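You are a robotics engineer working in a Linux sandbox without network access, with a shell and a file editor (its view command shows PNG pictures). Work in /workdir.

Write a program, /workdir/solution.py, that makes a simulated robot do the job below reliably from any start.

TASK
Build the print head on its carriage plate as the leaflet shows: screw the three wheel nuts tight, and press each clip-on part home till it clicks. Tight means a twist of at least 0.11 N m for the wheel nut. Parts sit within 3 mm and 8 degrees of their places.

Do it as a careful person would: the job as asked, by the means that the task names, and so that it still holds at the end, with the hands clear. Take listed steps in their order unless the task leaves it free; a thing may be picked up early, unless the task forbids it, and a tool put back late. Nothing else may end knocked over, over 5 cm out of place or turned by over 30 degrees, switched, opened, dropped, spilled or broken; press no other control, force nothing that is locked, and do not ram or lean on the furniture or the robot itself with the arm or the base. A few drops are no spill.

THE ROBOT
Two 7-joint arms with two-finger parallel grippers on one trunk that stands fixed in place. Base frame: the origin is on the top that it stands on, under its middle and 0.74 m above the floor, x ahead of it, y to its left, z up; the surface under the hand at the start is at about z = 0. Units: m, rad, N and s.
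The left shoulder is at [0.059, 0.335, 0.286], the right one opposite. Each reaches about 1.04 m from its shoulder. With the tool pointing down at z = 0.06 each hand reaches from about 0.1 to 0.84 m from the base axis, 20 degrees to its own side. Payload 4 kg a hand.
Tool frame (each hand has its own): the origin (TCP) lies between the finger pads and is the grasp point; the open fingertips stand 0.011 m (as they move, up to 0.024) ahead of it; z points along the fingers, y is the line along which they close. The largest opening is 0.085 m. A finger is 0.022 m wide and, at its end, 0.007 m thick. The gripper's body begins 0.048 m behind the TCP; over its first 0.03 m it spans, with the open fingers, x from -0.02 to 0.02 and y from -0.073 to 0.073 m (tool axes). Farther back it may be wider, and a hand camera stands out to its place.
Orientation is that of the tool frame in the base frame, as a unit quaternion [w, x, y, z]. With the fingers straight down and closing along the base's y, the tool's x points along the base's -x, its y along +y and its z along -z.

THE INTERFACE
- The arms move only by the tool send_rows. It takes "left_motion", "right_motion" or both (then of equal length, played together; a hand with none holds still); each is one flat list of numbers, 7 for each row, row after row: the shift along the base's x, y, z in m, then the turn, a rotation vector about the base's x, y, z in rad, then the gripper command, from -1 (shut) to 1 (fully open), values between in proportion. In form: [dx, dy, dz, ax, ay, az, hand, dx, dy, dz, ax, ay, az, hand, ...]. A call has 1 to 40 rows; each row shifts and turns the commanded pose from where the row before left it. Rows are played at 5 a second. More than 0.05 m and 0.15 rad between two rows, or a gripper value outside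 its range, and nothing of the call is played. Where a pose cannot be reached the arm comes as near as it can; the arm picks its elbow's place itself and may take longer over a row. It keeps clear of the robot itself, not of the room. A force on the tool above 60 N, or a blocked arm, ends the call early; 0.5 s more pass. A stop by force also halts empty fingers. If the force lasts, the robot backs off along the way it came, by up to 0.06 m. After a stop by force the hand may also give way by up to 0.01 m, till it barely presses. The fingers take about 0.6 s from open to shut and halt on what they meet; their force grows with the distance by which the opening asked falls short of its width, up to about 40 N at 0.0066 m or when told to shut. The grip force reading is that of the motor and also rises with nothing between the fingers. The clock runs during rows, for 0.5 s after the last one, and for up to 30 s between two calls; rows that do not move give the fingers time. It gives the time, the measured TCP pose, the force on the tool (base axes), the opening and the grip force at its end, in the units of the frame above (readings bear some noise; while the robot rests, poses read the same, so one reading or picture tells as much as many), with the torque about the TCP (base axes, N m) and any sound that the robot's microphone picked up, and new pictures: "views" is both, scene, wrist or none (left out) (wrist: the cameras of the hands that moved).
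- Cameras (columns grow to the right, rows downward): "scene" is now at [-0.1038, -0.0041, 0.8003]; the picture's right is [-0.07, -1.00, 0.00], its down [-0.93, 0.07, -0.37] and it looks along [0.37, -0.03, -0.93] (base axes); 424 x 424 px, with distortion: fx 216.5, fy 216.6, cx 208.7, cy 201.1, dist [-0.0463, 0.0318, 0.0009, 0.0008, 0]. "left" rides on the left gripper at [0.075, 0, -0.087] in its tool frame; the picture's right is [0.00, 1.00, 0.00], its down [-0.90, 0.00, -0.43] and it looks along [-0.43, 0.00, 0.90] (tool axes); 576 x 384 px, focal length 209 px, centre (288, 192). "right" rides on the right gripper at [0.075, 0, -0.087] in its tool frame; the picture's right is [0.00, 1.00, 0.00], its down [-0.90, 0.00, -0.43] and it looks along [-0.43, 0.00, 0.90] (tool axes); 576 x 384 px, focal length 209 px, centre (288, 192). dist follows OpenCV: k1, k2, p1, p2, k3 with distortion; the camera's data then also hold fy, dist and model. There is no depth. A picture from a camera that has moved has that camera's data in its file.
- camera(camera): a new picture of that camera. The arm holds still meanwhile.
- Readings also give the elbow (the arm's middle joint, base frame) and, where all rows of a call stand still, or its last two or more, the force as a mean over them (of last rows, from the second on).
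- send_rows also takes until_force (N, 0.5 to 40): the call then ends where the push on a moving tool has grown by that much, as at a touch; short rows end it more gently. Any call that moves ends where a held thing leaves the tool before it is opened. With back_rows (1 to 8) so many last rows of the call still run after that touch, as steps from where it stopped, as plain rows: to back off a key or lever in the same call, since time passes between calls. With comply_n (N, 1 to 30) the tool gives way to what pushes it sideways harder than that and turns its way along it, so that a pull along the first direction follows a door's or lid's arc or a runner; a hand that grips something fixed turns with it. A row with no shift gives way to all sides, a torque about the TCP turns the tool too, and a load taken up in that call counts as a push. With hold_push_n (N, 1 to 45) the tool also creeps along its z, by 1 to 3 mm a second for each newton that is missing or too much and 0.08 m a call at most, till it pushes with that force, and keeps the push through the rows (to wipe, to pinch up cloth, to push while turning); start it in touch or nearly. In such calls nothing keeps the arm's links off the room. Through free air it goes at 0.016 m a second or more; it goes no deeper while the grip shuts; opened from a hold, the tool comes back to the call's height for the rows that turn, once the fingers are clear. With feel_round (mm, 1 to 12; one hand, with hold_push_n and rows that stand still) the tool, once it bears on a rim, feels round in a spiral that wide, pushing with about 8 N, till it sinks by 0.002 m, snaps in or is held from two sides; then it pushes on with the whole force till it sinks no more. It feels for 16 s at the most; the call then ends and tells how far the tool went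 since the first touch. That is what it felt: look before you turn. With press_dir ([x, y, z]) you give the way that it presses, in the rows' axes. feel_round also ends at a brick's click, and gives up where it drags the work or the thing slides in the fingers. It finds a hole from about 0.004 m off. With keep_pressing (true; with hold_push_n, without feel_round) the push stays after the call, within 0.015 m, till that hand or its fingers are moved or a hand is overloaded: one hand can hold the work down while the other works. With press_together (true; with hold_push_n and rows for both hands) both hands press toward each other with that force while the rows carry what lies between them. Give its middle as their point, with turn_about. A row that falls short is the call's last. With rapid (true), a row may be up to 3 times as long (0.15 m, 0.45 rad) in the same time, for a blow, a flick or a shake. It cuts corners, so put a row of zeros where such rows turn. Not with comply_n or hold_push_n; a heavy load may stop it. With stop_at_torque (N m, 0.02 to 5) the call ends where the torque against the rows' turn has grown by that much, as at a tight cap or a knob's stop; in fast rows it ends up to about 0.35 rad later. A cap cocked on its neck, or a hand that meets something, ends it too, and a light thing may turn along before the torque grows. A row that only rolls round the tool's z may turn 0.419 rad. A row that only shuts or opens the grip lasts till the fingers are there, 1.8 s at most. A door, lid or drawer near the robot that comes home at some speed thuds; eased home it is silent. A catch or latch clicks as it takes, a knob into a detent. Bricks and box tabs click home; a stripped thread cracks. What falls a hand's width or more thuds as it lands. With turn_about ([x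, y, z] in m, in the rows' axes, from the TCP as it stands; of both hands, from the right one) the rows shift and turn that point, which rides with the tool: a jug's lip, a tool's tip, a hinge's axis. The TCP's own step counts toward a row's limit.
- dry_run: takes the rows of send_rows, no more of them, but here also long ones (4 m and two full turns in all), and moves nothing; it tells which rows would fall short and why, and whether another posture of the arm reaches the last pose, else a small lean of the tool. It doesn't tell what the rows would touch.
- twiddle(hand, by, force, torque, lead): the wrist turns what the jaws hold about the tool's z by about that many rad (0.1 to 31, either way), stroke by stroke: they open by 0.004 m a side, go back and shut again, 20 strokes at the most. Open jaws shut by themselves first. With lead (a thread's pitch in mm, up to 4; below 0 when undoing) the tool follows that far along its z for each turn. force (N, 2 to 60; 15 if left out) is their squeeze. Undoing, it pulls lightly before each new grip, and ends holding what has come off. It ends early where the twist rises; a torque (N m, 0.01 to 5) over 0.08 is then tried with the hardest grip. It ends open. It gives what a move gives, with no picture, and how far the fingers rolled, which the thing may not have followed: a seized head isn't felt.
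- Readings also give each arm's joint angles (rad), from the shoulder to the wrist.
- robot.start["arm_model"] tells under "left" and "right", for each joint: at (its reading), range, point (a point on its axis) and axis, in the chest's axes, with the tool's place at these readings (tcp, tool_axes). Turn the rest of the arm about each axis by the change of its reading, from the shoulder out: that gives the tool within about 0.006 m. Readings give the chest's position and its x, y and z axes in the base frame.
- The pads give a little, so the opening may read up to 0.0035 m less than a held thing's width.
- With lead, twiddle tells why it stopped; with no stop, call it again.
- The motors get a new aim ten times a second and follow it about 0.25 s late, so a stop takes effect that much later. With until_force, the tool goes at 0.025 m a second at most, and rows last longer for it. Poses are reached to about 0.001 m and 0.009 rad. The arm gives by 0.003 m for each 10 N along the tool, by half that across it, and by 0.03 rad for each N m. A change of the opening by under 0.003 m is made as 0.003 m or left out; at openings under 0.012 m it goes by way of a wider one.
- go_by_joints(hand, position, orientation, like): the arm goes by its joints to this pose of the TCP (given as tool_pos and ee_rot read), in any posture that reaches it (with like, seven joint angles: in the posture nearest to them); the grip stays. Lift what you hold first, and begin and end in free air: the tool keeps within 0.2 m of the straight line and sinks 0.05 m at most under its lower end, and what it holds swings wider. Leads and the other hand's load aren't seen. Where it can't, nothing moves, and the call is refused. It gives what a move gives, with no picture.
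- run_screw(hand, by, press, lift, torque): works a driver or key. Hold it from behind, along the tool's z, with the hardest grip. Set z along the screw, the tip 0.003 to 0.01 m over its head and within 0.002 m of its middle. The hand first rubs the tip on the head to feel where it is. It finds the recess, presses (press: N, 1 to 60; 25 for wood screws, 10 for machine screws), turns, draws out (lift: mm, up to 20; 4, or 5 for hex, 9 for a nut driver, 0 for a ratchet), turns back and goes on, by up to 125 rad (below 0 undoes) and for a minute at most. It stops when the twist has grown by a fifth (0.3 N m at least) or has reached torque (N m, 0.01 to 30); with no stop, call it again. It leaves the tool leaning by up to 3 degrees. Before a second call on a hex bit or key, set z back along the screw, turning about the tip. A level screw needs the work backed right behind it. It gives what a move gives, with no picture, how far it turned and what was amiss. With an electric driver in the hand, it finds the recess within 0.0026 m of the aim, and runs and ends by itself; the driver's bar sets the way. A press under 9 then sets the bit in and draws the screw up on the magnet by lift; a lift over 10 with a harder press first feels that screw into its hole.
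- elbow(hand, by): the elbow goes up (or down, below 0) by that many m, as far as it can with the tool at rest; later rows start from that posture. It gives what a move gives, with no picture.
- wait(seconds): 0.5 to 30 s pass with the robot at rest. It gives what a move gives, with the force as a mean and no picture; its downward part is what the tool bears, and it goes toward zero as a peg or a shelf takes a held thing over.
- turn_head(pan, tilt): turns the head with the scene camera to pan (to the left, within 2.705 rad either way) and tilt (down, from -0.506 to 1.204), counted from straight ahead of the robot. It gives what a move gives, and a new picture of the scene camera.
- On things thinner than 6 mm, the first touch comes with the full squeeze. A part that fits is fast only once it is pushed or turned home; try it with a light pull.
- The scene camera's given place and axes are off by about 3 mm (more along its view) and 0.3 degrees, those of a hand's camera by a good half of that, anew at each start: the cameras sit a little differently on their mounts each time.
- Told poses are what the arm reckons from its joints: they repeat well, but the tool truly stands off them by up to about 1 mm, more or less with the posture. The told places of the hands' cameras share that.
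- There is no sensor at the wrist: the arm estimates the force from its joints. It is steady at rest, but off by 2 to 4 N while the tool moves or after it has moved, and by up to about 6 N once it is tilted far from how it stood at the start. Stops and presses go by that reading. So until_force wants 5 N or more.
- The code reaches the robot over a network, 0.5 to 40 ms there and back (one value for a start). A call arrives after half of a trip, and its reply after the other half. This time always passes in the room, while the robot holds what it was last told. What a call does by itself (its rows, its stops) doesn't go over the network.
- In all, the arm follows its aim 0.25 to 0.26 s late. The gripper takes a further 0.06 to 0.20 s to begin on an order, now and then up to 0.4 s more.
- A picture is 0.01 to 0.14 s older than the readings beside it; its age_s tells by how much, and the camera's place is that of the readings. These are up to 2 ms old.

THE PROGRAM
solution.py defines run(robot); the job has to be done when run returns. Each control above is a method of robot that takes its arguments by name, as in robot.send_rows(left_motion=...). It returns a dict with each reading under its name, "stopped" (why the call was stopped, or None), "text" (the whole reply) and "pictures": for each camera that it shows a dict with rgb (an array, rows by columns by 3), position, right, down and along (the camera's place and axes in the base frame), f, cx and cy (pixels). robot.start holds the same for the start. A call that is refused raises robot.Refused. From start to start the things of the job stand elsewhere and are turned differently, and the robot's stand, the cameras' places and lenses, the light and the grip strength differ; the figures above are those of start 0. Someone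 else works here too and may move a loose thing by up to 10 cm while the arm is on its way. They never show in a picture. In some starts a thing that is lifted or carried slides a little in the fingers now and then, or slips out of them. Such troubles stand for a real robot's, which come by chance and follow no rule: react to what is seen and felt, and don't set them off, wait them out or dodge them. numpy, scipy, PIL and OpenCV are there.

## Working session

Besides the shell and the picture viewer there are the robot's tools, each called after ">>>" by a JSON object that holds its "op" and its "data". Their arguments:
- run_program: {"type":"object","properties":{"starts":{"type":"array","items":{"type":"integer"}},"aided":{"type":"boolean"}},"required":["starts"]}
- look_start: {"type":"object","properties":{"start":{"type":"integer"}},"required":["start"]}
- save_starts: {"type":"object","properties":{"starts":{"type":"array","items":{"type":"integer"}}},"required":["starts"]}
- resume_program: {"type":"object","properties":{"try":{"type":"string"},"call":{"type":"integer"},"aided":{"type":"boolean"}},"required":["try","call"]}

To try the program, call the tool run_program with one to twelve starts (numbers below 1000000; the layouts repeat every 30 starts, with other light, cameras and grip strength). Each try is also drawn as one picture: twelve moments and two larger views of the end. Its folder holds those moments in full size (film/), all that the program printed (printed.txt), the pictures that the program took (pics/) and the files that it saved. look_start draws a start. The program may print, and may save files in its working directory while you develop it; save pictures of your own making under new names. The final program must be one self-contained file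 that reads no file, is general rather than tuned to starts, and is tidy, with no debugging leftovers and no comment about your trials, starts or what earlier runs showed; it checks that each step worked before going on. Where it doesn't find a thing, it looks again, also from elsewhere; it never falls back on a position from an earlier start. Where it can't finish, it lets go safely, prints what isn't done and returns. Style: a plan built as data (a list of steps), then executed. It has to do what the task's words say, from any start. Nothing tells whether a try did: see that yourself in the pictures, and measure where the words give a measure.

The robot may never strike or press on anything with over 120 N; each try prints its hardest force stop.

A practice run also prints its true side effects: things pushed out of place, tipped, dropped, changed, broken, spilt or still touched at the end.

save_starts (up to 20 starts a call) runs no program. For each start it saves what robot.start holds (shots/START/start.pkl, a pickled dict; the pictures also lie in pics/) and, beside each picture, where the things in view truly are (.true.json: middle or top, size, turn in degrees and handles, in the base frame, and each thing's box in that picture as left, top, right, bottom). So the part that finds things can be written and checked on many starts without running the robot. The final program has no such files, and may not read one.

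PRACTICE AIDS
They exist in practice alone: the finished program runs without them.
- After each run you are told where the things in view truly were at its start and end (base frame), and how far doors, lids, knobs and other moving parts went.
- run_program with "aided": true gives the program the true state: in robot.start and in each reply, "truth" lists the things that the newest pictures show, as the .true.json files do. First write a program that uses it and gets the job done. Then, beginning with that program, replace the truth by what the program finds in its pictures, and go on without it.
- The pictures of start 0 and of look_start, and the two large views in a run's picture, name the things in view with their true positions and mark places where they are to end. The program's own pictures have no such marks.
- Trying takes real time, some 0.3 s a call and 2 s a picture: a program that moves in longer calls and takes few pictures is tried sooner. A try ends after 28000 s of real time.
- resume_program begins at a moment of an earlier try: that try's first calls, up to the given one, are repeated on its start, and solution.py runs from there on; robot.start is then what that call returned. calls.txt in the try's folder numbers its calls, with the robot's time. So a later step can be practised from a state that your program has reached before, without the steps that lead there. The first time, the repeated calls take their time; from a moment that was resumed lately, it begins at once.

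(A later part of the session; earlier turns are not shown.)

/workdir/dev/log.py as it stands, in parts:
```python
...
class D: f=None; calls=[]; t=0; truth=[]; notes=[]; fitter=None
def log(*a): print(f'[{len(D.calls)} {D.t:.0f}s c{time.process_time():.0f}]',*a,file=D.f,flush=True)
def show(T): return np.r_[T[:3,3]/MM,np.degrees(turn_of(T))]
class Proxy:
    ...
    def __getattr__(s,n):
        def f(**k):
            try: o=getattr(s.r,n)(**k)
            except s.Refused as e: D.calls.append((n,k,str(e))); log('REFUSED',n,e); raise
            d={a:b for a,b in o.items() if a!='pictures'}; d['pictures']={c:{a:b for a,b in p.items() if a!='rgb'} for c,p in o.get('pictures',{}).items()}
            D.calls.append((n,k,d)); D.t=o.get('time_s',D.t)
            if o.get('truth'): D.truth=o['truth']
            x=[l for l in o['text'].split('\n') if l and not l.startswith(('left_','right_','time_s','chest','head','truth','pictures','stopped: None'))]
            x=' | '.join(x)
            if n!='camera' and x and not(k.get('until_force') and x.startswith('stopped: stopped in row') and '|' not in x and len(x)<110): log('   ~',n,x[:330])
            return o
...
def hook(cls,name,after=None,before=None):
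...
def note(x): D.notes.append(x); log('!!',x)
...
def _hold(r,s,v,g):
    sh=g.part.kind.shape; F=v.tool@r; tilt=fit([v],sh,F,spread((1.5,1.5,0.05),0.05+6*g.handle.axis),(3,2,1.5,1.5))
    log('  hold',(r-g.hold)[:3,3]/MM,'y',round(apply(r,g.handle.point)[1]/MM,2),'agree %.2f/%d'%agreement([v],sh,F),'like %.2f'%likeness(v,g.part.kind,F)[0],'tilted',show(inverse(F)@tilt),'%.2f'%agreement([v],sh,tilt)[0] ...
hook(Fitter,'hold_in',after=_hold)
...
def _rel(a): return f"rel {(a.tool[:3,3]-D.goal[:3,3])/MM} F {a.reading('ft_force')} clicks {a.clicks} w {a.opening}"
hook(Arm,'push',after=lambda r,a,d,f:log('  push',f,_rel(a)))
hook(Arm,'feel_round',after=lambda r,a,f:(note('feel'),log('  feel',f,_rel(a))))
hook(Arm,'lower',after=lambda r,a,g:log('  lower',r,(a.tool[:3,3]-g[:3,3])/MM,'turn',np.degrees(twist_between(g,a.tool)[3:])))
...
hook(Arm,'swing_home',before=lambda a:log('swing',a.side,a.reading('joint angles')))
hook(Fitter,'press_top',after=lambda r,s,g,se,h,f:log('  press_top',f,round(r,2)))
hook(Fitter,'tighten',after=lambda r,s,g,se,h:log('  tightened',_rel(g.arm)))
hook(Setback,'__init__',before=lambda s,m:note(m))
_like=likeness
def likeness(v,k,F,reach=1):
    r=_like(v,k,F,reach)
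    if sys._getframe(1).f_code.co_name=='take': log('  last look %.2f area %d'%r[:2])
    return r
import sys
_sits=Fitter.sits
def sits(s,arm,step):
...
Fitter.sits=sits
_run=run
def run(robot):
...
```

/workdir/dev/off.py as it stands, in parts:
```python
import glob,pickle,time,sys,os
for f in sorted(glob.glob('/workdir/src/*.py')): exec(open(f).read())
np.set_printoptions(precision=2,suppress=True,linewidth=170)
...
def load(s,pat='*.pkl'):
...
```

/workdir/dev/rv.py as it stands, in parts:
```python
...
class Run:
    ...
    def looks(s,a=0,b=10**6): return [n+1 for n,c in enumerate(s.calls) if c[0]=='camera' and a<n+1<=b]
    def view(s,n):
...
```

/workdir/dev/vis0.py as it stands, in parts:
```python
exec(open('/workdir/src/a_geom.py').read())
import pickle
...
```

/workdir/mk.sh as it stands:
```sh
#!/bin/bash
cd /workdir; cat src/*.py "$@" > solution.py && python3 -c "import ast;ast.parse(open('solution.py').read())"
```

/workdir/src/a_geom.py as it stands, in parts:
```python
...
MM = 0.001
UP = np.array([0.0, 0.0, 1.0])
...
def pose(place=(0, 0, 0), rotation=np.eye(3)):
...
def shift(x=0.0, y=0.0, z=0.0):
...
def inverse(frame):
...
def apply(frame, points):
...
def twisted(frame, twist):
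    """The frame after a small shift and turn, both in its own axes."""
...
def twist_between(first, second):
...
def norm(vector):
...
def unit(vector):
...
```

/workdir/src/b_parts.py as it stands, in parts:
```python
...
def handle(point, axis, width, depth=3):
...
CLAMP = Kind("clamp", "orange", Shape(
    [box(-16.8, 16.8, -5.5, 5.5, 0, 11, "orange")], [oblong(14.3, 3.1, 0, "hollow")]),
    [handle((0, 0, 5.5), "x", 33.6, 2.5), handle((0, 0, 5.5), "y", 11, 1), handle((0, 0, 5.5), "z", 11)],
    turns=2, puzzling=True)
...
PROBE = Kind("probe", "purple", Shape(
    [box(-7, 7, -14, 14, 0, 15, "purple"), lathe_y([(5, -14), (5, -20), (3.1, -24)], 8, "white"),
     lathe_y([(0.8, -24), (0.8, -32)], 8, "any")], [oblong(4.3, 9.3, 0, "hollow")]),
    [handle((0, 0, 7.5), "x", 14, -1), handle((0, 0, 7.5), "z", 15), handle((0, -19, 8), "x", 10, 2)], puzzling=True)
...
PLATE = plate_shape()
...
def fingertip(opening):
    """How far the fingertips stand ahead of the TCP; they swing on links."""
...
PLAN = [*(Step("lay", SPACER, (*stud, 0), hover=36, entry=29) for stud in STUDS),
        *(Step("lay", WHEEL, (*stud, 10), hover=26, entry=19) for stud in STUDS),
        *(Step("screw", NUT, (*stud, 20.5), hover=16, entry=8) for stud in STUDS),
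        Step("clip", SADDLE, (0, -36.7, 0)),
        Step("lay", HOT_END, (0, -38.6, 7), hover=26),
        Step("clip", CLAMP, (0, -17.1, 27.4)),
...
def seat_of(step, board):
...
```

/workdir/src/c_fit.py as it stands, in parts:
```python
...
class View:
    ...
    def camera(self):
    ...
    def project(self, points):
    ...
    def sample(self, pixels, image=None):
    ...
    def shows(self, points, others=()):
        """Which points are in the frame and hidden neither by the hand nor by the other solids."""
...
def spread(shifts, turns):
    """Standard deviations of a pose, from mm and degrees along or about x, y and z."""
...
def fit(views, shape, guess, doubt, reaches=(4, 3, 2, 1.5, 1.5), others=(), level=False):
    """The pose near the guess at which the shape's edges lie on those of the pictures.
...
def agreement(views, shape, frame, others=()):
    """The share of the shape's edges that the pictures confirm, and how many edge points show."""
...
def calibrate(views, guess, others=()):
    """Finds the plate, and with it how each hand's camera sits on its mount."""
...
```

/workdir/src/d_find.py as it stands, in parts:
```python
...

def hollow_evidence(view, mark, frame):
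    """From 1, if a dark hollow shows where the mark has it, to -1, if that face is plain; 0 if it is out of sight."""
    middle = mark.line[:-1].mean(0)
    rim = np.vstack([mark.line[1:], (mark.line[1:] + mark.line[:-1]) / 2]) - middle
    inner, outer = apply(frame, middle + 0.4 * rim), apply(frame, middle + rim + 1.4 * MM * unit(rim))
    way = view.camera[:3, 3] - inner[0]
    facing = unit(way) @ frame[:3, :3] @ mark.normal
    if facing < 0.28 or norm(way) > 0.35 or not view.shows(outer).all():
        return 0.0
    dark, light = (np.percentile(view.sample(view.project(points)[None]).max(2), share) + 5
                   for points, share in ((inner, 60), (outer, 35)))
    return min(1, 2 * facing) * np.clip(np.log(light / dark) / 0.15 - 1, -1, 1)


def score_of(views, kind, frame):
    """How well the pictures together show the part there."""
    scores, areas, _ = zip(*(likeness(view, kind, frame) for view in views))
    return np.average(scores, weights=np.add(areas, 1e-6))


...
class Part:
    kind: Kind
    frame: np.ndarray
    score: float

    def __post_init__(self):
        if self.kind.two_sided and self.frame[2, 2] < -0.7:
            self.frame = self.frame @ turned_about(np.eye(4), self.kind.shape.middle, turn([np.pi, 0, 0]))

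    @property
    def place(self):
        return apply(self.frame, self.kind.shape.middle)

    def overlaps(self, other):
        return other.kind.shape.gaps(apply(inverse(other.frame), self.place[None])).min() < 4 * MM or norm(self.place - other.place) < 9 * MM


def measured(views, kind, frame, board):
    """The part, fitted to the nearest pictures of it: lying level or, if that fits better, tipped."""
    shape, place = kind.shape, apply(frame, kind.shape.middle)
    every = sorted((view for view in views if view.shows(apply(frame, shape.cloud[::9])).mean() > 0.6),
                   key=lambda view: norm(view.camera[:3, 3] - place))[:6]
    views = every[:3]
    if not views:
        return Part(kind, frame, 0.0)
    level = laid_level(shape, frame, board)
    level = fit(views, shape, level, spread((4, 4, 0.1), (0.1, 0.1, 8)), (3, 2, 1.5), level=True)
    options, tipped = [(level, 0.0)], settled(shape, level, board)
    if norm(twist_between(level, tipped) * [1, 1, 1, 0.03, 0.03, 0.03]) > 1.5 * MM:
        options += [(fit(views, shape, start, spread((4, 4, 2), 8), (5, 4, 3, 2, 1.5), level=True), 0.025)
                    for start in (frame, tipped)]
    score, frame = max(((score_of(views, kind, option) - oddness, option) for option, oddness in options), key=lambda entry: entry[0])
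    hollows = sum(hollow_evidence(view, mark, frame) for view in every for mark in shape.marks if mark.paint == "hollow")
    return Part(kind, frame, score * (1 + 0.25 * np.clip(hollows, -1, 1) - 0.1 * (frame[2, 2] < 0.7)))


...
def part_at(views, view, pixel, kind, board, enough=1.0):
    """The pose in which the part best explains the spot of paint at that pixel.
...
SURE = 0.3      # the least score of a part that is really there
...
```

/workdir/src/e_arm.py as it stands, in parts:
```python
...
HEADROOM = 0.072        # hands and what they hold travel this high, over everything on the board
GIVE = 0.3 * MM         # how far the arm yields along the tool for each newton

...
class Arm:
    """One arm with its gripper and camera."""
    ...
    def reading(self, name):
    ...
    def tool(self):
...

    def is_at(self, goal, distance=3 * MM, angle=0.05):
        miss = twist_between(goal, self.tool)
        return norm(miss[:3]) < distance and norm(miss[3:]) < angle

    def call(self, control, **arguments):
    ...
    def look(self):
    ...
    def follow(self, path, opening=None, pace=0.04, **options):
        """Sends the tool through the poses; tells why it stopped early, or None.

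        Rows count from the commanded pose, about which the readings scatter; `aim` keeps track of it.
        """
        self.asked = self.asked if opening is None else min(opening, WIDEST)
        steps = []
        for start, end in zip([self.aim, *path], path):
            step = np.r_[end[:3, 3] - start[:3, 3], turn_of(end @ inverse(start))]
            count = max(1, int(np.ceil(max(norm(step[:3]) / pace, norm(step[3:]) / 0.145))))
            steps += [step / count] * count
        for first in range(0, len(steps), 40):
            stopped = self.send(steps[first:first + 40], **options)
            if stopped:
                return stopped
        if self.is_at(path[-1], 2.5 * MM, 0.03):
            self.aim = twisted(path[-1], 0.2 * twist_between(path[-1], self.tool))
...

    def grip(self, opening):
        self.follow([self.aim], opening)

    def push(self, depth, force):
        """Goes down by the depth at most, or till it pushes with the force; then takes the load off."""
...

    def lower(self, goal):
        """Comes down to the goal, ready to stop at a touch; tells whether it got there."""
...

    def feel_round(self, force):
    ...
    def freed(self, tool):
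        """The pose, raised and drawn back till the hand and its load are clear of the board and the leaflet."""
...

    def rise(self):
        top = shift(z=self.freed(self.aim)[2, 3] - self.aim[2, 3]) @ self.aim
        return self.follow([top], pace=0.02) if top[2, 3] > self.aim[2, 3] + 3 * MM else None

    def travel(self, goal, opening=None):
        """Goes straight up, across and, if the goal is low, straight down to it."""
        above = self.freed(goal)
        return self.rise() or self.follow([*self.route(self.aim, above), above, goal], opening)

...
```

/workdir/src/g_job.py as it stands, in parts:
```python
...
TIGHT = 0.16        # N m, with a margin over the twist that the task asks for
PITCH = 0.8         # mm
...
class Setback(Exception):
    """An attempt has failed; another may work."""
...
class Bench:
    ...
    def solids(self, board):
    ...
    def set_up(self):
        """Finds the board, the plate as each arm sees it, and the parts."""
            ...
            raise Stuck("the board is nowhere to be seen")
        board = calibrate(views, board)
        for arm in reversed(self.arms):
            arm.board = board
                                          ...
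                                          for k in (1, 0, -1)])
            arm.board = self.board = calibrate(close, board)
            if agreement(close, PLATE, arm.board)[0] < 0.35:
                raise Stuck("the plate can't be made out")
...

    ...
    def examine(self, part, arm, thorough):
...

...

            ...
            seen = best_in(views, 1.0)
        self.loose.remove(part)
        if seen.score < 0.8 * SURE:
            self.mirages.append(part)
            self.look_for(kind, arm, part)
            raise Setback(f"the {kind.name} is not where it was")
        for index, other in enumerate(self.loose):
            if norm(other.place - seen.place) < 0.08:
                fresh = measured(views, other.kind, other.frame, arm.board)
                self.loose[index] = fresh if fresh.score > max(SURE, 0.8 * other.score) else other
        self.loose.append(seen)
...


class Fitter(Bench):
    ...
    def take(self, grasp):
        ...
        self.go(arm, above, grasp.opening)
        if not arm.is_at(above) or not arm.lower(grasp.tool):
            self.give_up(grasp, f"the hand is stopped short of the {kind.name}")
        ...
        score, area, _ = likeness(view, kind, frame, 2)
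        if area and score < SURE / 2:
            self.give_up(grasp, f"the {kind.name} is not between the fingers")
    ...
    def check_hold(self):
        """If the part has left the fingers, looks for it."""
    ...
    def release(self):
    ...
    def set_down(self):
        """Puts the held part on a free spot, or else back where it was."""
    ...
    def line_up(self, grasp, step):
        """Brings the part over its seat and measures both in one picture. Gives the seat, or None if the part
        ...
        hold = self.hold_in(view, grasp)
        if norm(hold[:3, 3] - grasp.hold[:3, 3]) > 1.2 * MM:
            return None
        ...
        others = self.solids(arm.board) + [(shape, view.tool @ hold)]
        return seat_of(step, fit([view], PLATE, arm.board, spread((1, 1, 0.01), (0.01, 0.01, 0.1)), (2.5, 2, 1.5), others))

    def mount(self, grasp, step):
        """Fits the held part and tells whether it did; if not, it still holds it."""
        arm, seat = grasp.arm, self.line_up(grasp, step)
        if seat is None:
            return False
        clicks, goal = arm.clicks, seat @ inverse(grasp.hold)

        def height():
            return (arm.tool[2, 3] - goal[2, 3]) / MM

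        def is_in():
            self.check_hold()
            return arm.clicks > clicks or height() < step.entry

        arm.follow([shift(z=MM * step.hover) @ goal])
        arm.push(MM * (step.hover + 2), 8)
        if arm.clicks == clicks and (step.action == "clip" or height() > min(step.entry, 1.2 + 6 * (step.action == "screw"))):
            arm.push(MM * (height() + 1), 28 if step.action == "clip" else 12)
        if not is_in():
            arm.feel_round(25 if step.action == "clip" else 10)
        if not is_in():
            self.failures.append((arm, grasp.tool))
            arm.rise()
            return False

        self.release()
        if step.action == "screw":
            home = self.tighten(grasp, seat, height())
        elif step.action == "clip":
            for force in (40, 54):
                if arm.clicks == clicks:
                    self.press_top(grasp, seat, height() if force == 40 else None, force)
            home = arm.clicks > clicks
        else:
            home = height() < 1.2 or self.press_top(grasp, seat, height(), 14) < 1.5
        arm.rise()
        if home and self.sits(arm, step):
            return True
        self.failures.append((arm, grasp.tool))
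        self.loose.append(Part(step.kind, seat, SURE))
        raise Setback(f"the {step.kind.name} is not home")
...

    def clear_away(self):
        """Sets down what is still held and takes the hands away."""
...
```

```bash
cd /workdir; grep -v "joints allow" runs/013_start0/log.txt | cut -c1-200 | awk -F'[[ ]' '$2>=350 && $2<=385'; python3 - <<'EOF'
import pickle,numpy as np
s,c=pickle.load(open('runs/013_start0/calls.pkl','rb'))
for n in range(358,368):
    nm,k,r=c[n-1]
    if nm=='camera': print(n,'camera'); continue
    side='left' if 'left_motion' in k else 'right'
    print(n,side,np.reshape(k[side+'_motion'],(-1,7))[:,:3].sum(0).round(4),r[side+'_tool_pos'],r[side+'_ft_force'],r[side+'_grip_width'],r['stopped'])
s,c=pickle.load(open('runs/013_start22/calls.pkl','rb'))
for n,(nm,k,r) in enumerate(c,1):
    if nm=='send_rows':
        side='left' if 'left_motion' in k else 'right'
        if r[side+'_ft_force'][2]>29: print(n,side,np.reshape(k[side+'_motion'],(-1,7))[:,:3].sum(0).round(4),r[side+'_tool_pos'],r[side+'_ft_force'],r[side+'_grip_width'],'snap' in r['text'])
EOF
```

```text
[351 565s c43]   lower True [-0.73 -0.31 -0.11] turn [ 0.1  -0.04 -0.11]
[352 565s c43]   last look 0.55 area 2767
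[354 566s c43]   hold [-0.6   0.72  0.  ] y 0.72 agree 0.57/137 like 0.57 tilted [ 0.01 -0.03 -0.   -0.   -0.05 -0.01] 0.58
[355 568s c43]   width 0.0299 joints [ 0.26  0.52  0.22  1.92 -0.17  0.72 -0.65]
[357 573s c43]   hold [ 0.07 -0.09  0.  ] y 0.63 agree 0.51/139 like 0.70 tilted [-0.73 -0.02 -0.   -0.    2.87 -0.01] 0.58
[357 573s c43]   seat [ 1.39  0.51 -0.   -0.    0.   -0.  ]
[359 575s c43]   push 8 rel [0.32 0.2  1.09] F [0.1 0.1 0.9] clicks 3 w 0.0299
[361 578s c43]   push 28 rel [ 0.22  0.6  -0.31] F [-0.1  2.3 -1.3] clicks 4 w 0.0299
[364 580s c43]   sits [ 0.8   0.63 -0.06  0.02  0.01 -1.  ] agree 0.70/217 like 0.66 | truth off [-1.33  0.34 -0.53] yaw -1 tilt 0
[364 580s c43] ===== 16 probe
[373 605s c43] looked around 4
[373 605s c44] look_for probe
[374 605s c44]   now ['probe [331.97 241.98  16.49] up [-0.  0.  1.] score 0.68']
[374 605s c44] !! the probe is not where it was
[382 620s c44] looked around 4
[382 620s c46] examined probe [332.41 242.07  16.36] up [ 0. -0.  1.] score 0.67 moved 0.5 | truth off [-0.59  0.07 -0.64] yaw 0 tilt 0
[382 620s c46] take left direct cost 2.1 lean -0 slide 0.0 depth -1.0 w 14 open 26
[384 629s c46]   lower True [-0.15 -0.14 -0.67] turn [-0.22  0.07  0.13]
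[385 629s c47]   last look 0.65 area 1444
358 right [ 0.0002 -0.001  -0.003 ] [0.2774, -0.0668, 0.0523] [-0.1, -1.6, 0.6] 0.0299 None
359 right [ 0.      0.     -0.0134] [0.2784, -0.0659, 0.0443] [0.1, 0.1, 0.9] 0.0299 stopped in row 5 (right hand): the force on the tool changed by as much as was asked; the commanded pose now lies on the row's line, as far along as the tool got
360 right [ 0.      0.     -0.0105] [0.2783, -0.0655, 0.0428] [-1.4, -2.3, 23.4] 0.0299 None
361 right [0.    0.    0.009] [0.2783, -0.0655, 0.0429] [-0.1, 2.3, -1.3] 0.0299 None
362 right [0. 0. 0.] [0.2781, -0.0668, 0.0428] [-0.1, 0.5, -0.3] 0.0416 None
363 right [0.     0.     0.0542] [0.2775, -0.067, 0.097] [-0.1, -0.3, -0.8] 0.0416 None
364 camera
365 right [ 0.0918 -0.3538  0.083 ] [0.369, -0.4197, 0.1813] [1.4, -0.5, 0.6] 0.0416 None
366 left [ 0.0021 -0.2362 -0.083 ] [0.3721, 0.1834, 0.0959] [-0.8, 0.6, 1.4] 0.0851 None
367 camera
234 left [ 0.      0.     -0.0207] [0.281, 0.005, 0.0489] [-1.8, 6.1, 30.0] 0.0137 False
236 left [ 0.      0.     -0.0159] [0.281, 0.0048, 0.0479] [-1.8, 7.2, 36.0] 0.0137 True
296 right [ 0.      0.     -0.0207] [0.2998, 0.0056, 0.0748] [-4.4, -6.1, 29.3] 0.0203 True
338 right [ 0.      0.     -0.0205] [0.2748, 0.0062, 0.0819] [-4.2, -6.3, 31.1] 0.0163 False
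340 right [ 0.      0.     -0.0169] [0.275, 0.0062, 0.081] [-5.1, -7.5, 36.5] 0.0167 True
361 right [ 0.      0.     -0.0203] [0.2749, 0.0059, 0.0845] [-3.7, -6.9, 29.5] 0.0224 False
363 right [ 0.      0.     -0.0167] [0.2748, 0.0061, 0.0835] [-4.5, -9.6, 37.3] 0.0203 True
```

```bash
cd /workdir; ls runs/010_start22 | head -20; grep -i -A6 "twiddle\|rolled" runs/010_start22/printed.txt | cut -c1-420 | head -50; ls runs/013_start19/film | head -30
```

```text
000_plate.pkl
001_plate.pkl
002_plate.pkl
003_plate.pkl
004_plate.pkl
005_plate.pkl
006_park.pkl
007_park.pkl
008_spacer_pre.pkl
009_spacer_at.pkl
010_spacer_hover.pkl
011_spacer_touch.pkl
012_spacer_done.pkl
013_wheel_pre.pkl
014_wheel_at.pkl
015_wheel_hover.pkl
016_wheel_touch.pkl
017_wheel_done.pkl
018_wheel_pre.pkl
019_wheel_at.pkl
   twiddle None rel [0.35 0.46 3.4 ] F [-0.4  0.7  0.2] M [-0.17  0.06  0.06] t 228.5 fingers rolled: 17.104 | strokes: 6
[ 0.08  0.94 -1.09  1.87  1.    1.    2.92] 0.0293
   twiddle None rel [1.15 1.16 2.1 ] F [ 0.3  1.6 -0.2] M [-0.2   0.17 -0.1 ] t 298.6 fingers rolled: 15.708 | strokes: 6
[ 0.08  0.95 -1.09  1.86  0.99  1.01  2.95] 0.0293
   twiddle the twist at the wrist rose to the torque asked for rel [0.65 0.76 0.9 ] F [-1.   1.   1.1] M [-0.05 -0.05 -0.01] t 335.8 fingers rolled: 4.957 | strokes: 4 | stopped: the twist at the wrist rose to the torque asked for
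[ 0.36  0.7  -0.55  1.87  0.52  0.72  1.02] 0.0293
final [-35.  58.  20.   0.   0.   0.] (0.0, 0)
truth [ -35.   58.   21.   -0.   -0. -150.] [0.034, 0.048] 0
Traceback (most recent call last):
  File "solution.py", line 652, in run
    _,X,G=best
--
   twiddle None rel [-0.49  1.1   4.1 ] F [-0.1  1.8 -0.9] M [-0.24  0.11  0.02] t 425.2 fingers rolled: 17.104 | strokes: 6
[ 0.23  0.93 -1.08  1.88  1.01  1.01  2.77] 0.0293
   twiddle None rel [-0.99  1.3   2.6 ] F [-0.1  1.7  0.8] M [-0.15  0.1   0.05] t 495.3 fingers rolled: 15.708 | strokes: 6
[ 0.22  0.92 -1.07  1.89  1.02  0.99  2.77] 0.0293
   twiddle the twist at the wrist rose to the torque asked for rel [-0.59  0.3   2.3 ] F [-0.4  1.5  1.9] M [-0.18 -0.04  0.  ] t 532.3 fingers rolled: 4.957 | strokes: 4 | stopped: the twist at the wrist rose to the torque asked for
[ 0.52  0.68 -0.53  1.9   0.56  0.69  0.85] 0.0293
final [ 0. 18. 20.  0.  0.  0.] (0.0, 0)
truth [  0.  18.  21.   0.   0. -62.] [0.034, 0.048] 0
===== saddle right t 78.4
fit [0. 0. 0. 0. 0. 0.] (0.0, 0)
at None [0. 0. 0. 0. 0. 0.] (0.0, 0)
00_0s.png
01_38s.png
02_98s.png
03_142s.png
04_223s.png
05_320s.png
06_498s.png
07_696s.png
08_860s.png
09_1013s.png
10_1249s.png
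11_1443s.png
```

```bash
cd /workdir; cp -r src src_v2; python3 - <<'EOF'
import re
def sub(f,a,b):
    s=open(f).read(); assert s.count(a)==1,(f,a,s.count(a)); open(f,'w').write(s.replace(a,b))
def between(f,a,b,new):
    s=open(f).read(); i=s.index(a); j=s.index(b,i); open(f,'w').write(s[:i]+new+s[j:])
between('src/d_find.py','def hollow_evidence','def score_of','''def hollow_evidence(view, mark, frame):
    """From 1, if the rim of a hollow shows where the mark has it, to -1, if that face is plain; 0 if it is out of sight."""
    middle = mark.line[:-1].mean(0)
    rim, way = (mark.line[1:] + mark.line[:-1]) / 2 - middle, apply(inverse(frame), view.camera[:3, 3]) - middle
    facing = unit(way) @ mark.normal
    if facing < 0.28 or norm(way) > 0.35 or not view.shows(apply(frame, middle + rim + MM * unit(rim))).all():
        return 0.0
    end = rim[np.abs(unit(rim) @ way).argmin()]
    across = end + MM * np.arange(-2, 1.1, 0.5)[:, None] * unit(end)
    lines = [middle + side * across + MM * aside * np.cross(mark.normal, unit(end)) for side in (1, -1) for aside in (-1.2, 0, 1.2)]
    light = np.log(view.sample(view.project(apply(frame, lines))).max(2) + 5).reshape(2, 3, -1).mean(1)
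    steps = np.abs(light[:, 2:] - light[:, :-2]).max(1) + 1e-3
    return min(1, 2 * facing) * np.clip(np.log(steps / 0.055).mean() / 0.6, -1, 1)


''')
sub('src/b_parts.py','(0, -38.6, 7)','(0, -37.9, 7)')
f='src/e_arm.py'
sub(f,'GIVE = 0.3 * MM ','GIVE = 0.38 * MM')
between(f,'        if self.is_at(path[-1], 2.5 * MM, 0.03):','    def grip','''        miss = twist_between(path[-1], self.tool).reshape(2, 3)
        trust = 1 - 0.8 * np.minimum(1, np.array([MM, 0.012]) / (norm(miss) + 1e-9))
        self.aim = twisted(path[-1], (trust[:, None] * miss).ravel() * (self.push < 6))
        return None

''')
sub(f,'''        Rows count from the commanded pose, about which the readings scatter; `aim` keeps track of it.
''','''        Rows count from the commanded pose, which `aim` keeps track of. The next move makes up for a large
        miss; small ones come from friction in the joints, and are mostly left alone.
''')
sub(f,'''    def is_at(self, goal''','''    @property
    def push(self):
        return self.reading("ft_force")[2]

    def is_at(self, goal''')
between(f,'    def push(self, depth','    def lower','''    def touch(self, depth):
        """Goes down till it meets something, by the depth at most."""
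        if not self.follow([shift(z=-depth) @ self.aim], pace=3 * MM, until_force=8):
            self.ease()

    def press(self, force, stages):
        """From a touch, presses down in stages till something clicks or the force is reached."""
        clicks = self.clicks
        for _ in range(stages):
            lacking = min(force - self.push, 25)
            if self.clicks > clicks or lacking < 3 or self.follow([shift(z=-GIVE * lacking) @ self.aim], pace=3 * MM):
                break
        self.ease()

    def ease(self):
        """Takes the load off the tool."""
        self.follow([shift(z=self.tool[2, 3] - self.aim[2, 3]) @ self.aim], pace=6 * MM)

''')
between(f,'    def rise(self)','    def travel','''    def rise(self):
        """Goes straight up till it is clear. Empty fingers that come off a part may stop it once."""
        for _ in range(1 if len(self.load) else 2):
            top = shift(z=self.freed(self.aim)[2, 3] - self.aim[2, 3]) @ self.aim
            stopped = self.follow([top], pace=0.02) if top[2, 3] > self.aim[2, 3] + 3 * MM else None
        return stopped

''')
f='src/g_job.py'
sub(f,'if not arm.is_at(above) or','if not arm.is_at(above, 6 * MM) or')
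sub(f,'if area and score < SURE / 2:','if area and score < SURE / 2 and agreement([view], kind.shape, frame)[0] < 0.4:')
sub(f,'''        self.loose.remove(part)
        self.held, arm.load = grasp, apply(grasp.hold, kind.shape.corners)
        arm.rise()
        self.check_hold()
        return grasp
''','''        self.loose.remove(part)
        self.lift(grasp)
        return grasp

    def lift(self, grasp):
        self.held, grasp.arm.load = grasp, apply(grasp.hold, grasp.part.kind.shape.corners)
        grasp.arm.rise()
        self.check_hold()
''')
sub(f,'if norm(hold[:3, 3] - grasp.hold[:3, 3]) > 1.2 * MM:','if abs(hold[0, 3] - grasp.hold[0, 3]) > 1.3 * MM:')
between(f,'    def mount(self','    def clear_away','''    def mount(self, grasp, step):
        """Fits the held part and tells whether it did; if not, it holds it again."""
        arm, seat = grasp.arm, self.line_up(grasp, step)
        if seat is None:
            return False
        clicks, goal = arm.clicks, seat @ inverse(grasp.hold)

        def height():
            return (arm.tool[2, 3] - goal[2, 3]) / MM

        def is_in():
            self.check_hold()
            return arm.clicks > clicks or height() < step.entry

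        arm.follow([shift(z=MM * step.hover) @ goal])
        arm.touch(MM * (step.hover + 4))
        if arm.clicks == clicks and (step.action == "clip" or height() > min(step.entry, 1.2 + 6 * (step.action == "screw"))):
            arm.press(25 if step.action == "clip" else 12, 1)
        if not is_in():
            arm.feel_round(25 if step.action == "clip" else 10)
        if is_in():
            left, left_at = height(), arm.aim
            self.release()
            if step.action == "screw":
                home = self.tighten(grasp, seat, left)
            elif step.action == "clip":
                if arm.clicks == clicks:
                    self.touch_top(grasp, seat, left)
                    arm.press(54, 5)
                home = arm.clicks > clicks
            else:
                home = (left < 1.2 or self.touch_top(grasp, seat, left) < 1.5) and self.shows_on(seat, step.kind, arm)
            arm.rise()
            if home:
                return True
            arm.travel(arm.freed(left_at), grasp.opening)
            arm.lower(left_at)
            arm.grip(0)
        self.failures.append((arm, grasp.tool))
        self.lift(grasp)
        return False

    def touch_top(self, grasp, seat, height):
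        """Sets both fingertips on the part, which stands about so many mm over its seat; tells how many it is."""
        arm, cloud, width = grasp.arm, grasp.part.kind.shape.cloud, grasp.handle.width
        opening, top = max(7 * MM, width - 14 * MM), cloud[norm(cloud[:, :2]) < width / 2 + MM, 2].max()
        goal = seat @ pose(top * UP, grasp.hold[:3, :3].T) @ shift(z=-fingertip(opening))
        above = shift(z=MM * (max(height, 2) + 6)) @ goal
        arm.follow([shift(z=above[2, 3] - arm.aim[2, 3]) @ arm.aim, above], pace=0.01)
        arm.grip(opening)
        arm.touch(arm.tool[2, 3] - goal[2, 3] + 5 * MM)
        return (arm.tool[2, 3] - goal[2, 3]) / MM

    def tighten(self, grasp, seat, height):
        """Runs the nut down its stud, from so many mm over its seat. It is tight once a new try can't turn it any
        more. Tells whether it is tight and down; if not, it is undone."""
        arm, tight = grasp.arm, False
        goal = seat @ inverse(shift(x=-grasp.hold[0, 3]) @ grasp.hold)
        arm.follow([shift(z=MM * height) @ goal])
        for _ in range(7):
            stopped = arm.call("twiddle", hand=arm.side, by=31, force=15, torque=TIGHT, lead=PITCH)
            tight = "torque" in (stopped or "") and arm.reply["fingers rolled"] < 1
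            if tight:
                break
        arm.grip(grasp.opening)
        height = self.touch_top(grasp, seat, height)
        if tight and height < 1.8:
            return True
        arm.rise()
        arm.travel(shift(z=MM * height) @ goal, grasp.opening)
        for _ in range(3):
            if arm.call("twiddle", hand=arm.side, by=-31, force=15, lead=-PITCH):
                break
        arm.grip(grasp.opening)
        return False

    def shows_on(self, seat, kind, arm):
        """Whether a picture from above shows the part on its seat."""
        arm.rise()
        return likeness(arm.look(), kind, seat, 2)[0] > SURE / 2

''')
f='dev/log.py'
sub(f,"            x=' | '.join(x)\n","            x=' | '.join(l for l in x if 'joints allow' not in l and 'changed by as much as was asked' not in l)\n")
sub(f,"if n!='camera' and x and not(k.get('until_force') and x.startswith('stopped: stopped in row') and '|' not in x and len(x)<110): log","if n!='camera' and x and x!='heard: snap': log")
between(f,"hook(Arm,'push'","hook(Arm,'feel_round'","""hook(Arm,'touch',after=lambda r,a,d:log('  touch',_rel(a)))
hook(Arm,'press',after=lambda r,a,f,n:log('  press',f,'peak',D.calls[-2][2][a.side+'_ft_force'][2],_rel(a)))
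""")
between(f,"hook(Fitter,'press_top'","hook(Fitter,'tighten'","""hook(Fitter,'touch_top',after=lambda r,s,g,se,h:log('  touch_top',round(r,2)))
hook(Fitter,'mount',after=lambda r,s,g,st:None if r else note('no mount '+st.kind.name))
""")
sub(f,"log('  tightened',_rel(g.arm))","log('  tightened',r,_rel(g.arm))")
between(f,"_like=likeness","_run=run","""_like=likeness
def likeness(v,k,F,reach=1):
    r=_like(v,k,F,reach); who=sys._getframe(1).f_code.co_name
    if who in('take','shows_on'): log('  %s look %.2f area %d'%(who,*r[:2]))
    return r
import sys
""")
sub(f,"""'like %.2f'%likeness(v,g.part.kind,F)[0],'tilted',show(inverse(F)@tilt),'%.2f'%agreement([v],sh,tilt)[0])""","""'like %.2f'%likeness(v,g.part.kind,F)[0])""")
sub(f,"; tilt=fit([v],sh,F,spread((1.5,1.5,0.05),0.05+6*g.handle.axis),(3,2,1.5,1.5))","")
EOF
cat dev/b7.py | head -40
cat > dev/r9.py <<'EOF'
exec(open('/workdir/dev/rv.py').read())
for d in sys.argv[1:]:
    R=Run(d); o=[]; k=-1
    for n,l in R.lines('=====|  seat '):
        if '=====' in l: k=int(l.split('=====')[1].split()[0]); continue
        v=R.view(n); b=v.arm.board; oth=[(s.kind.shape,seat_of(s,b)) for s in PLAN[:k]]+[(PLAN[k].kind.shape,shift(z=MM*(PLAN[k].hover+3))@seat_of(PLAN[k],b))]
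        r=[]
        for off in(0,0.006,0.03):
            F=fit([v],PLATE,b@shift(off,off/2),spread((1,1,0.01),(0.01,0.01,0.1)),(2.5,2,1.5),oth); r.append(agreement([v],PLATE,F,oth))
        o.append('%d:%.2f/%.2f/%.2f'%(k,r[0][0],r[1][0],r[2][0]))
    print(d,*o)
EOF
export OPENBLAS_NUM_THREADS=1; python3 dev/r9.py 013_start19 013_start7 013_start0 013_start22
```

```text
exec(open('dev/off.py').read())
ORDER=[SADDLE,GUARD,PROBE,NUT,BLOWER,FAN,CLAMP,HOT_END,SPACER,WHEEL,SHROUD,BELT_GRIP]; CNT={SPACER:3,WHEEL:3,NUT:3,BELT_GRIP:2}
for s in map(int,sys.argv[1:]):
    V,T=load(s); t0=time.time()
    B=find_board(V); t=[t for t in T if t['name']=='carriage plate'][0]; print('==',s,end='')
    W=[v for v in V if norm(v.tool[:2,3]-B[:2,3])<0.01]; 
    B=calibrate(V,B)
    known=[]
    for k in ORDER:
        t0=time.time(); ps=search(V,k,B,known,CNT.get(k,1)); out=[]; n=0
        for p in ps:
            if any(p.overlaps(o) for o in known): continue
            ts=[t for t in T if BYNAME.get(t['name']) is k]; t=min(ts,key=lambda t:norm(p.place-t['centre'])) if ts else None
            d=norm(p.place-t['centre'])/MM if t else 999; tilt=np.degrees(np.arccos(np.clip(p.frame[2,2],-1,1)))
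            if d<8:
                e=wrap(np.radians(t['yaw']-np.degrees(np.arctan2(p.frame[1,0],p.frame[0,0])))*k.turns)/max(k.turns,1)
                out.append(f"{p.score:.2f}"+(f"(d{d:.1f} y{np.degrees(e):.0f} t{tilt:.0f}/{t['tilt']})" if d>3 or abs(e)>0.06 or abs(tilt-t['tilt'])>3 or tilt>3 else ''))
            else: out.append(f"X{p.score:.2f}@{p.place[0]:.2f},{p.place[1]:.2f}")
            n+=1
            if n<=CNT.get(k,1): known.append(p)
        print('',k.name[:3],f'[{time.time()-t0:.0f}]'*(time.time()-t0>3),' '.join(out[:CNT.get(k,1)+2]),'MISSING' if n<CNT.get(k,1) else '',end=';')
    print()
013_start19 0:0.75/0.27/0.07 1:0.72/0.26/0.07 2:0.78/0.15/0.08 3:0.76/0.30/0.05 4:0.75/0.29/0.07 5:0.77/0.15/0.07 6:0.76/0.25/0.06 7:0.82/0.32/0.05 8:0.82/0.11/0.08 9:0.69/0.05/0.05 10:0.79/0.08/0.10 11:0.70/0.12/0.04 12:0.75/0.09/0.13 13:0.72/0.08/0.15 14:0.73/0.07/0.06 15:0.72/0.09/0.05 16:0.85/0.06/0.03 16:0.70/0.24/0.08 16:0.84/0.06/0.03 16:0.70/0.05/0.01 17:0.69/0.19/0.08 18:0.91/0.31/0.09
013_start7 0:0.65/0.21/0.06 1:0.76/0.41/0.07 2:0.75/0.14/0.08 3:0.73/0.21/0.05 4:0.74/0.27/0.06 5:0.70/0.13/0.08 6:0.70/0.15/0.06 7:0.78/0.33/0.07 8:0.81/0.22/0.08 9:0.67/0.06/0.04 10:0.73/0.09/0.11 11:0.77/0.10/0.07 12:0.80/0.09/0.06 13:0.77/0.08/0.05 14:0.78/0.09/0.04 15:0.70/0.08/0.05 16:0.77/0.04/0.01 17:0.92/0.05/0.06 18:0.89/0.29/0.09
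013_start0 0:0.73/0.26/0.06 1:0.66/0.38/0.07 2:0.75/0.21/0.06 3:0.73/0.18/0.05 4:0.74/0.21/0.06 5:0.66/0.13/0.07 6:0.69/0.24/0.04 7:0.74/0.44/0.08 8:0.82/0.34/0.07 9:0.61/0.06/0.05 10:0.73/0.08/0.06 11:0.73/0.14/0.07 12:0.72/0.27/0.04 13:0.77/0.27/0.05 14:0.79/0.28/0.05 15:0.70/0.25/0.11 16:0.85/0.25/0.05
013_start22 0:0.69/0.18/0.07 1:0.73/0.35/0.08 2:0.71/0.18/0.07 3:0.74/0.30/0.07 4:0.71/0.33/0.05 5:0.66/0.28/0.06 6:0.74/0.34/0.05 7:0.74/0.43/0.06 8:0.79/0.18/0.06 9:0.57/0.07/0.05 10:0.75/0.09/0.14 11:0.79/0.10/0.07 12:0.80/0.10/0.03 13:0.80/0.10/0.06 14:0.80/0.09/0.03 15:0.84/0.08/0.05 16:0.68/0.04/0.02 17:0.70/0.13/0.05
```

```bash
cd /workdir; cat > dev/ed.py <<'EOF'
def sub(f,a,b):
    s=open(f).read(); assert s.count(a)==1,(f,a,s.count(a)); open(f,'w').write(s.replace(a,b))
def between(f,a,b,new):
    s=open(f).read(); i=s.index(a); j=s.index(b,i); open(f,'w').write(s[:i]+new+s[j:])
A,B,C,D,E,F,G=['/workdir/src/'+x for x in('a_geom.py','b_parts.py','c_fit.py','d_find.py','e_arm.py','f_grasp.py','g_job.py')]
L='/workdir/dev/log.py'
EOF
python3 - <<'EOF'
exec(open('/workdir/dev/ed.py').read())
sub(G,'''        if arm.clicks == clicks and (step.action == "clip" or height() > min(step.entry, 1.2 + 6 * (step.action == "screw"))):
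            arm.press(25 if step.action == "clip" else 12, 1)
''','''        if step.action == "clip" and arm.clicks == clicks:
            arm.press(25, 1)
        elif step.action != "clip" and height() > step.entry:
            arm.press(12, 1)
            arm.touch(MM * (height() + 4))
''')
sub(G,'''        return seat_of(step, fit([view], PLATE, arm.board, spread((1, 1, 0.01), (0.01, 0.01, 0.1)), (2.5, 2, 1.5), others))
''','''        board = fit([view], PLATE, arm.board, spread((1, 1, 0.01), (0.01, 0.01, 0.1)), (2.5, 2, 1.5), others)
        if agreement([view], PLATE, board, others)[0] < 0.35:
            self.set_down()
            self.set_up()
            raise Setback("the plate is not where it was")
        return seat_of(step, board)
''')
sub(G,'''        board = calibrate(views, board)
''','''        board, self.loose, self.mirages = calibrate(views, board, self.solids(board)), [], []
''')
sub(G,'''calibrate(close, board)
            if agreement(close, PLATE, arm.board)[0] < 0.35:''','''calibrate(close, board, self.solids(board))
            if agreement(close, PLATE, arm.board, self.solids(board))[0] < 0.35:''')
EOF
export OPENBLAS_NUM_THREADS=1; ./mk.sh dev/log.py; (python3 dev/b7.py 0 3 7 10 14 15 > /tmp/b7a.txt 2>&1 &) ; python3 dev/b7.py 17 19 23 27 28 29 > /tmp/b7b.txt 2>&1; sleep 20; cat /tmp/b7a.txt /tmp/b7b.txt
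```

```text
== 0 sad  0.40(d4.6 y0 t0/0) ; gua  0.67 ; pro  0.44(d3.8 y1 t0/0) ; nut  0.75 0.73 0.73 ; blo  0.62 ; fan  0.64 ; cla  0.71 ; hot  0.40 ; spa  0.79 0.52 0.43(d1.3 y0 t90/0) ; whe  0.71 0.70 0.58 ; shr  0.45(d0.8 y1 t17/16) ; bel  0.51 X0.50@0.44,-0.02 ;
== 3 sad  0.64 ; gua  0.74 ; pro  0.61 ; nut  0.69 0.68 0.64 ; blo  0.58 ; fan  0.70 ; cla  0.76 ; hot  0.51 ; spa  0.74 0.71 0.46(d0.9 y0 t92/0) ; whe  0.79 0.69 0.69 ; shr  0.51(d0.6 y0 t16/16) ; bel  0.59 0.57 ;
== 7 sad  0.62 ; gua  0.72 ; pro  0.61 ; nut  0.73 0.70 0.52(d1.0 y0 t90/90) ; blo  0.65 ; fan  0.70 ; cla  0.61 ; hot [6] 0.48 ; spa  0.76 0.73 0.62(d1.3 y0 t90/0) ; whe  0.76 0.71 0.63 ; shr  0.56 ; bel  0.58 0.54 ;
== 10 sad  0.65 ; gua  0.66 ; pro  0.60 ; nut  0.73 0.72 0.71 ; blo  0.67 ; fan  0.67 ; cla  0.76 ; hot  0.45 ; spa  0.72 0.60 0.56 ; whe  0.76 0.70 0.68 ; shr  0.48 ; bel  0.57 0.56 ;
== 14 sad  0.64 ; gua  0.69 ; pro  0.64 ; nut  0.68 0.64 0.52(d0.4 y0 t90/90) ; blo  0.67 ; fan  0.69 ; cla  0.53 ; hot  0.40 ; spa  0.67 0.59 0.58 ; whe  0.68 0.67 0.65 ; shr  0.47 ; bel  0.49 0.43 ;
== 15 sad  0.60 ; gua  0.73 ; pro  0.63 ; nut  0.72 0.64 0.57 ; blo  0.69 ; fan  0.70 ; cla  0.65 ; hot  0.43 ; spa  0.72 0.67 0.56 ; whe  0.64 0.63 0.55 ; shr  0.64(d3.8 y1 t18/16) ; bel  0.52 0.45 ;
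== 17 sad  0.62 ; gua  0.70 ; pro  0.61 ; nut  0.74 0.73 0.71 ; blo  0.59 ; fan  0.65 ; cla  0.69 ; hot  0.46(d1.3 y-4 t0/0) ; spa  0.63 0.57 0.55 ; whe  0.76 0.61 0.59 ; shr  0.56 ; bel  0.50 0.47 ;
== 19 sad  0.61 ; gua  0.73 ; pro  0.61(d0.9 y-173 t0/90) ; nut  0.75 0.72 0.72 ; blo  0.67 ; fan  0.74 ; cla  0.67 ; hot [4] 0.49 ; spa  0.78 0.75 0.61 ; whe  0.73 0.69 0.50 ; shr  0.60 ; bel  0.57 0.54 ;
== 23 sad  0.63 ; gua  0.69 ; pro  0.64 ; nut  0.74 0.67 0.64 ; blo  0.63 ; fan  0.71 ; cla  0.65(d1.1 y1 t90/0) ; hot  0.56 ; spa  0.61(d1.1 y0 t87/0) 0.59 0.39(d3.2 y0 t90/0) ; whe  0.71 0.70 0.59 ; shr [5] 0.38(d0.3 y-1 t20/16) ; bel  0.57 0.51 ;
== 27 sad  0.62 ; gua  0.68 ; pro  0.63 ; nut  0.75 0.70 0.58 ; blo  0.65 ; fan  0.68 ; cla  0.74 ; hot [4] 0.49 ; spa  0.78 0.70(d1.6 y0 t91/90) 0.67 ; whe  0.72 0.67 0.38 ; shr  0.58 ; bel  0.53 0.53 ;
== 28 sad  0.59 ; gua  0.74 ; pro  0.61 ; nut  0.73 0.72 0.71 ; blo  0.67 ; fan  0.65 ; cla  0.70 ; hot [7] 0.41 ; spa  0.59 0.51 0.38(d1.1 y0 t90/0) ; whe  0.73 0.59 0.56 ; shr  0.61 ; bel  0.55 0.53 ;
== 29 sad  0.61 ; gua  0.73 ; pro  0.60 ; nut  0.66 0.64 0.62 ; blo  0.59 ; fan  0.67 ; cla  0.64 ; hot [4] 0.46(d2.0 y-0 t18/19) ; spa  0.58 0.55 0.48(d1.5 y0 t90/0) ; whe  0.66 0.66 0.66 ; shr  0.45 ; bel  X0.47@0.47,-0.07 0.46 ;
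```

```bash
cd /workdir; python3 - <<'EOF'
exec(open('/workdir/dev/ed.py').read())
between(D,'def hollow_evidence','def score_of','''def hollow_evidence(view, mark, frame, by_rim):
    """From 1, if a hollow shows where the mark has it, to -1, if that face is plain; 0 if it is out of sight.

    A hollow is dark or, if light falls into it, at least has a sharp rim at both ends."""
    middle = mark.line[:-1].mean(0)
    rim, way = (mark.line[1:] + mark.line[:-1]) / 2 - middle, apply(inverse(frame), view.camera[:3, 3]) - middle
    outer, facing = rim + 1.4 * MM * unit(rim), unit(way) @ mark.normal
    if facing < 0.28 or norm(way) > 0.35 or not view.shows(apply(frame, middle + outer)).all():
        return 0.0

    def light(lines):
        return np.log(view.sample(view.project(apply(frame, middle + np.array(lines)))).max(2) + 5)

    evidence = (np.percentile(light([outer]), 35) - np.percentile(light([0.4 * rim]), 60)) / 0.15 - 1
    if by_rim:
        end = rim[np.abs(unit(rim) @ way).argmin()]
        line, aside = end + MM * np.arange(-2, 1.1, 0.5)[:, None] * unit(end), 1.2 * MM * np.cross(mark.normal, unit(end))
        profiles = sum(light([line + k * aside, k * aside - line]) for k in (-1, 0, 1)) / 3
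        steps = np.abs(profiles[:, 2:] - profiles[:, :-2]).max(1) + 1e-3
        evidence = max(evidence, np.log(steps / 0.055).mean() / 0.6)
    return min(1, 2 * facing) * np.clip(evidence, -1, 1)


''')
sub(D,'hollow_evidence(view, mark, frame) for view in every for mark in shape.marks if mark.paint == "hollow")','hollow_evidence(view, mark, frame, kind.puzzling)\n                  for view in every for mark in shape.marks if mark.paint == "hollow")')
EOF
cat > dev/r3.py <<'EOF'
exec(open('/workdir/dev/rv.py').read())
for d in sys.argv[1:]:
    R=Run(d)
    for n,l in R.lines('examined (probe|clamp)'):
        kind={'p':PROBE,'c':CLAMP}[l.split('examined ')[1][0]]
        V=[R.view(k) for k in R.looks(n-9,n)][-4:]
        c=MM*np.array(l.split('[')[2].split(']')[0].split(),float)
        p=max((part_at(V,v,v.project(c),kind,v.arm.board,1.0) for v in V),key=lambda p:p.score if p else 0)
        print(d,n,kind.name,l.split('|')[-1][-8:],'now up',p.frame[2,:3].round(),round(p.score,2))
EOF
export OPENBLAS_NUM_THREADS=1; ./mk.sh dev/log.py; (python3 dev/b7.py 0 3 7 23 28 29 19 27 > /tmp/b7a.txt 2>&1 &) ; python3 dev/r3.py 013_start19 013_start7 013_start0 013_start22; sleep 60; cat /tmp/b7a.txt
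```

```text
013_start19 338 clamp 0 tilt 0 now up [0. 0. 1.] 0.75
013_start19 355 clamp 0 tilt 0 now up [0. 0. 1.] 0.79
013_start19 376 clamp 0 tilt 0 now up [0. 0. 1.] 0.84
013_start19 476 probe  tilt 90 now up [0. 0. 1.] 0.66
013_start19 501 probe  tilt 90 now up [ 1.  0. -0.] 0.8
013_start19 526 probe  tilt 90 now up [ 1.  0. -0.] 0.81
013_start19 537 probe  tilt 90 now up [ 1.  0. -0.] 0.8
013_start19 562 probe  tilt 90 now up [ 1. -0. -0.] 0.76
013_start19 581 probe  tilt 90 now up [ 0. -1. -0.] 0.6
013_start19 598 probe 1 tilt 0 now up [0. 0. 1.] 0.68
013_start7 290 clamp 0 tilt 0 now up [-0. -0.  1.] 0.8
013_start7 307 clamp 0 tilt 0 now up [ 0. -0.  1.] 0.73
013_start7 441 probe 1 tilt 0 now up [-0. -0.  1.] 0.7
013_start0 233 clamp 0 tilt 0 now up [-0. -0.  1.] 0.7
013_start0 250 clamp 0 tilt 0 now up [-0.  0.  1.] 0.74
013_start0 382 probe 0 tilt 0 now up [ 0. -0.  1.] 0.67
013_start22 263 clamp 1 tilt 0 now up [ 0. -0.  1.] 0.76
013_start22 280 clamp 0 tilt 0 now up [-0. -0.  1.] 0.8
013_start22 392 probe 0 tilt 0 now up [-0. -0.  1.] 0.63
```

```bash
cd /workdir; cat /tmp/b7a.txt | grep -o "== [0-9]*\|spa[^;]*;\|cla[^;]*;" | paste -s | fold -w 220
./mk.sh dev/log.py
```

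```text
(no output)
```

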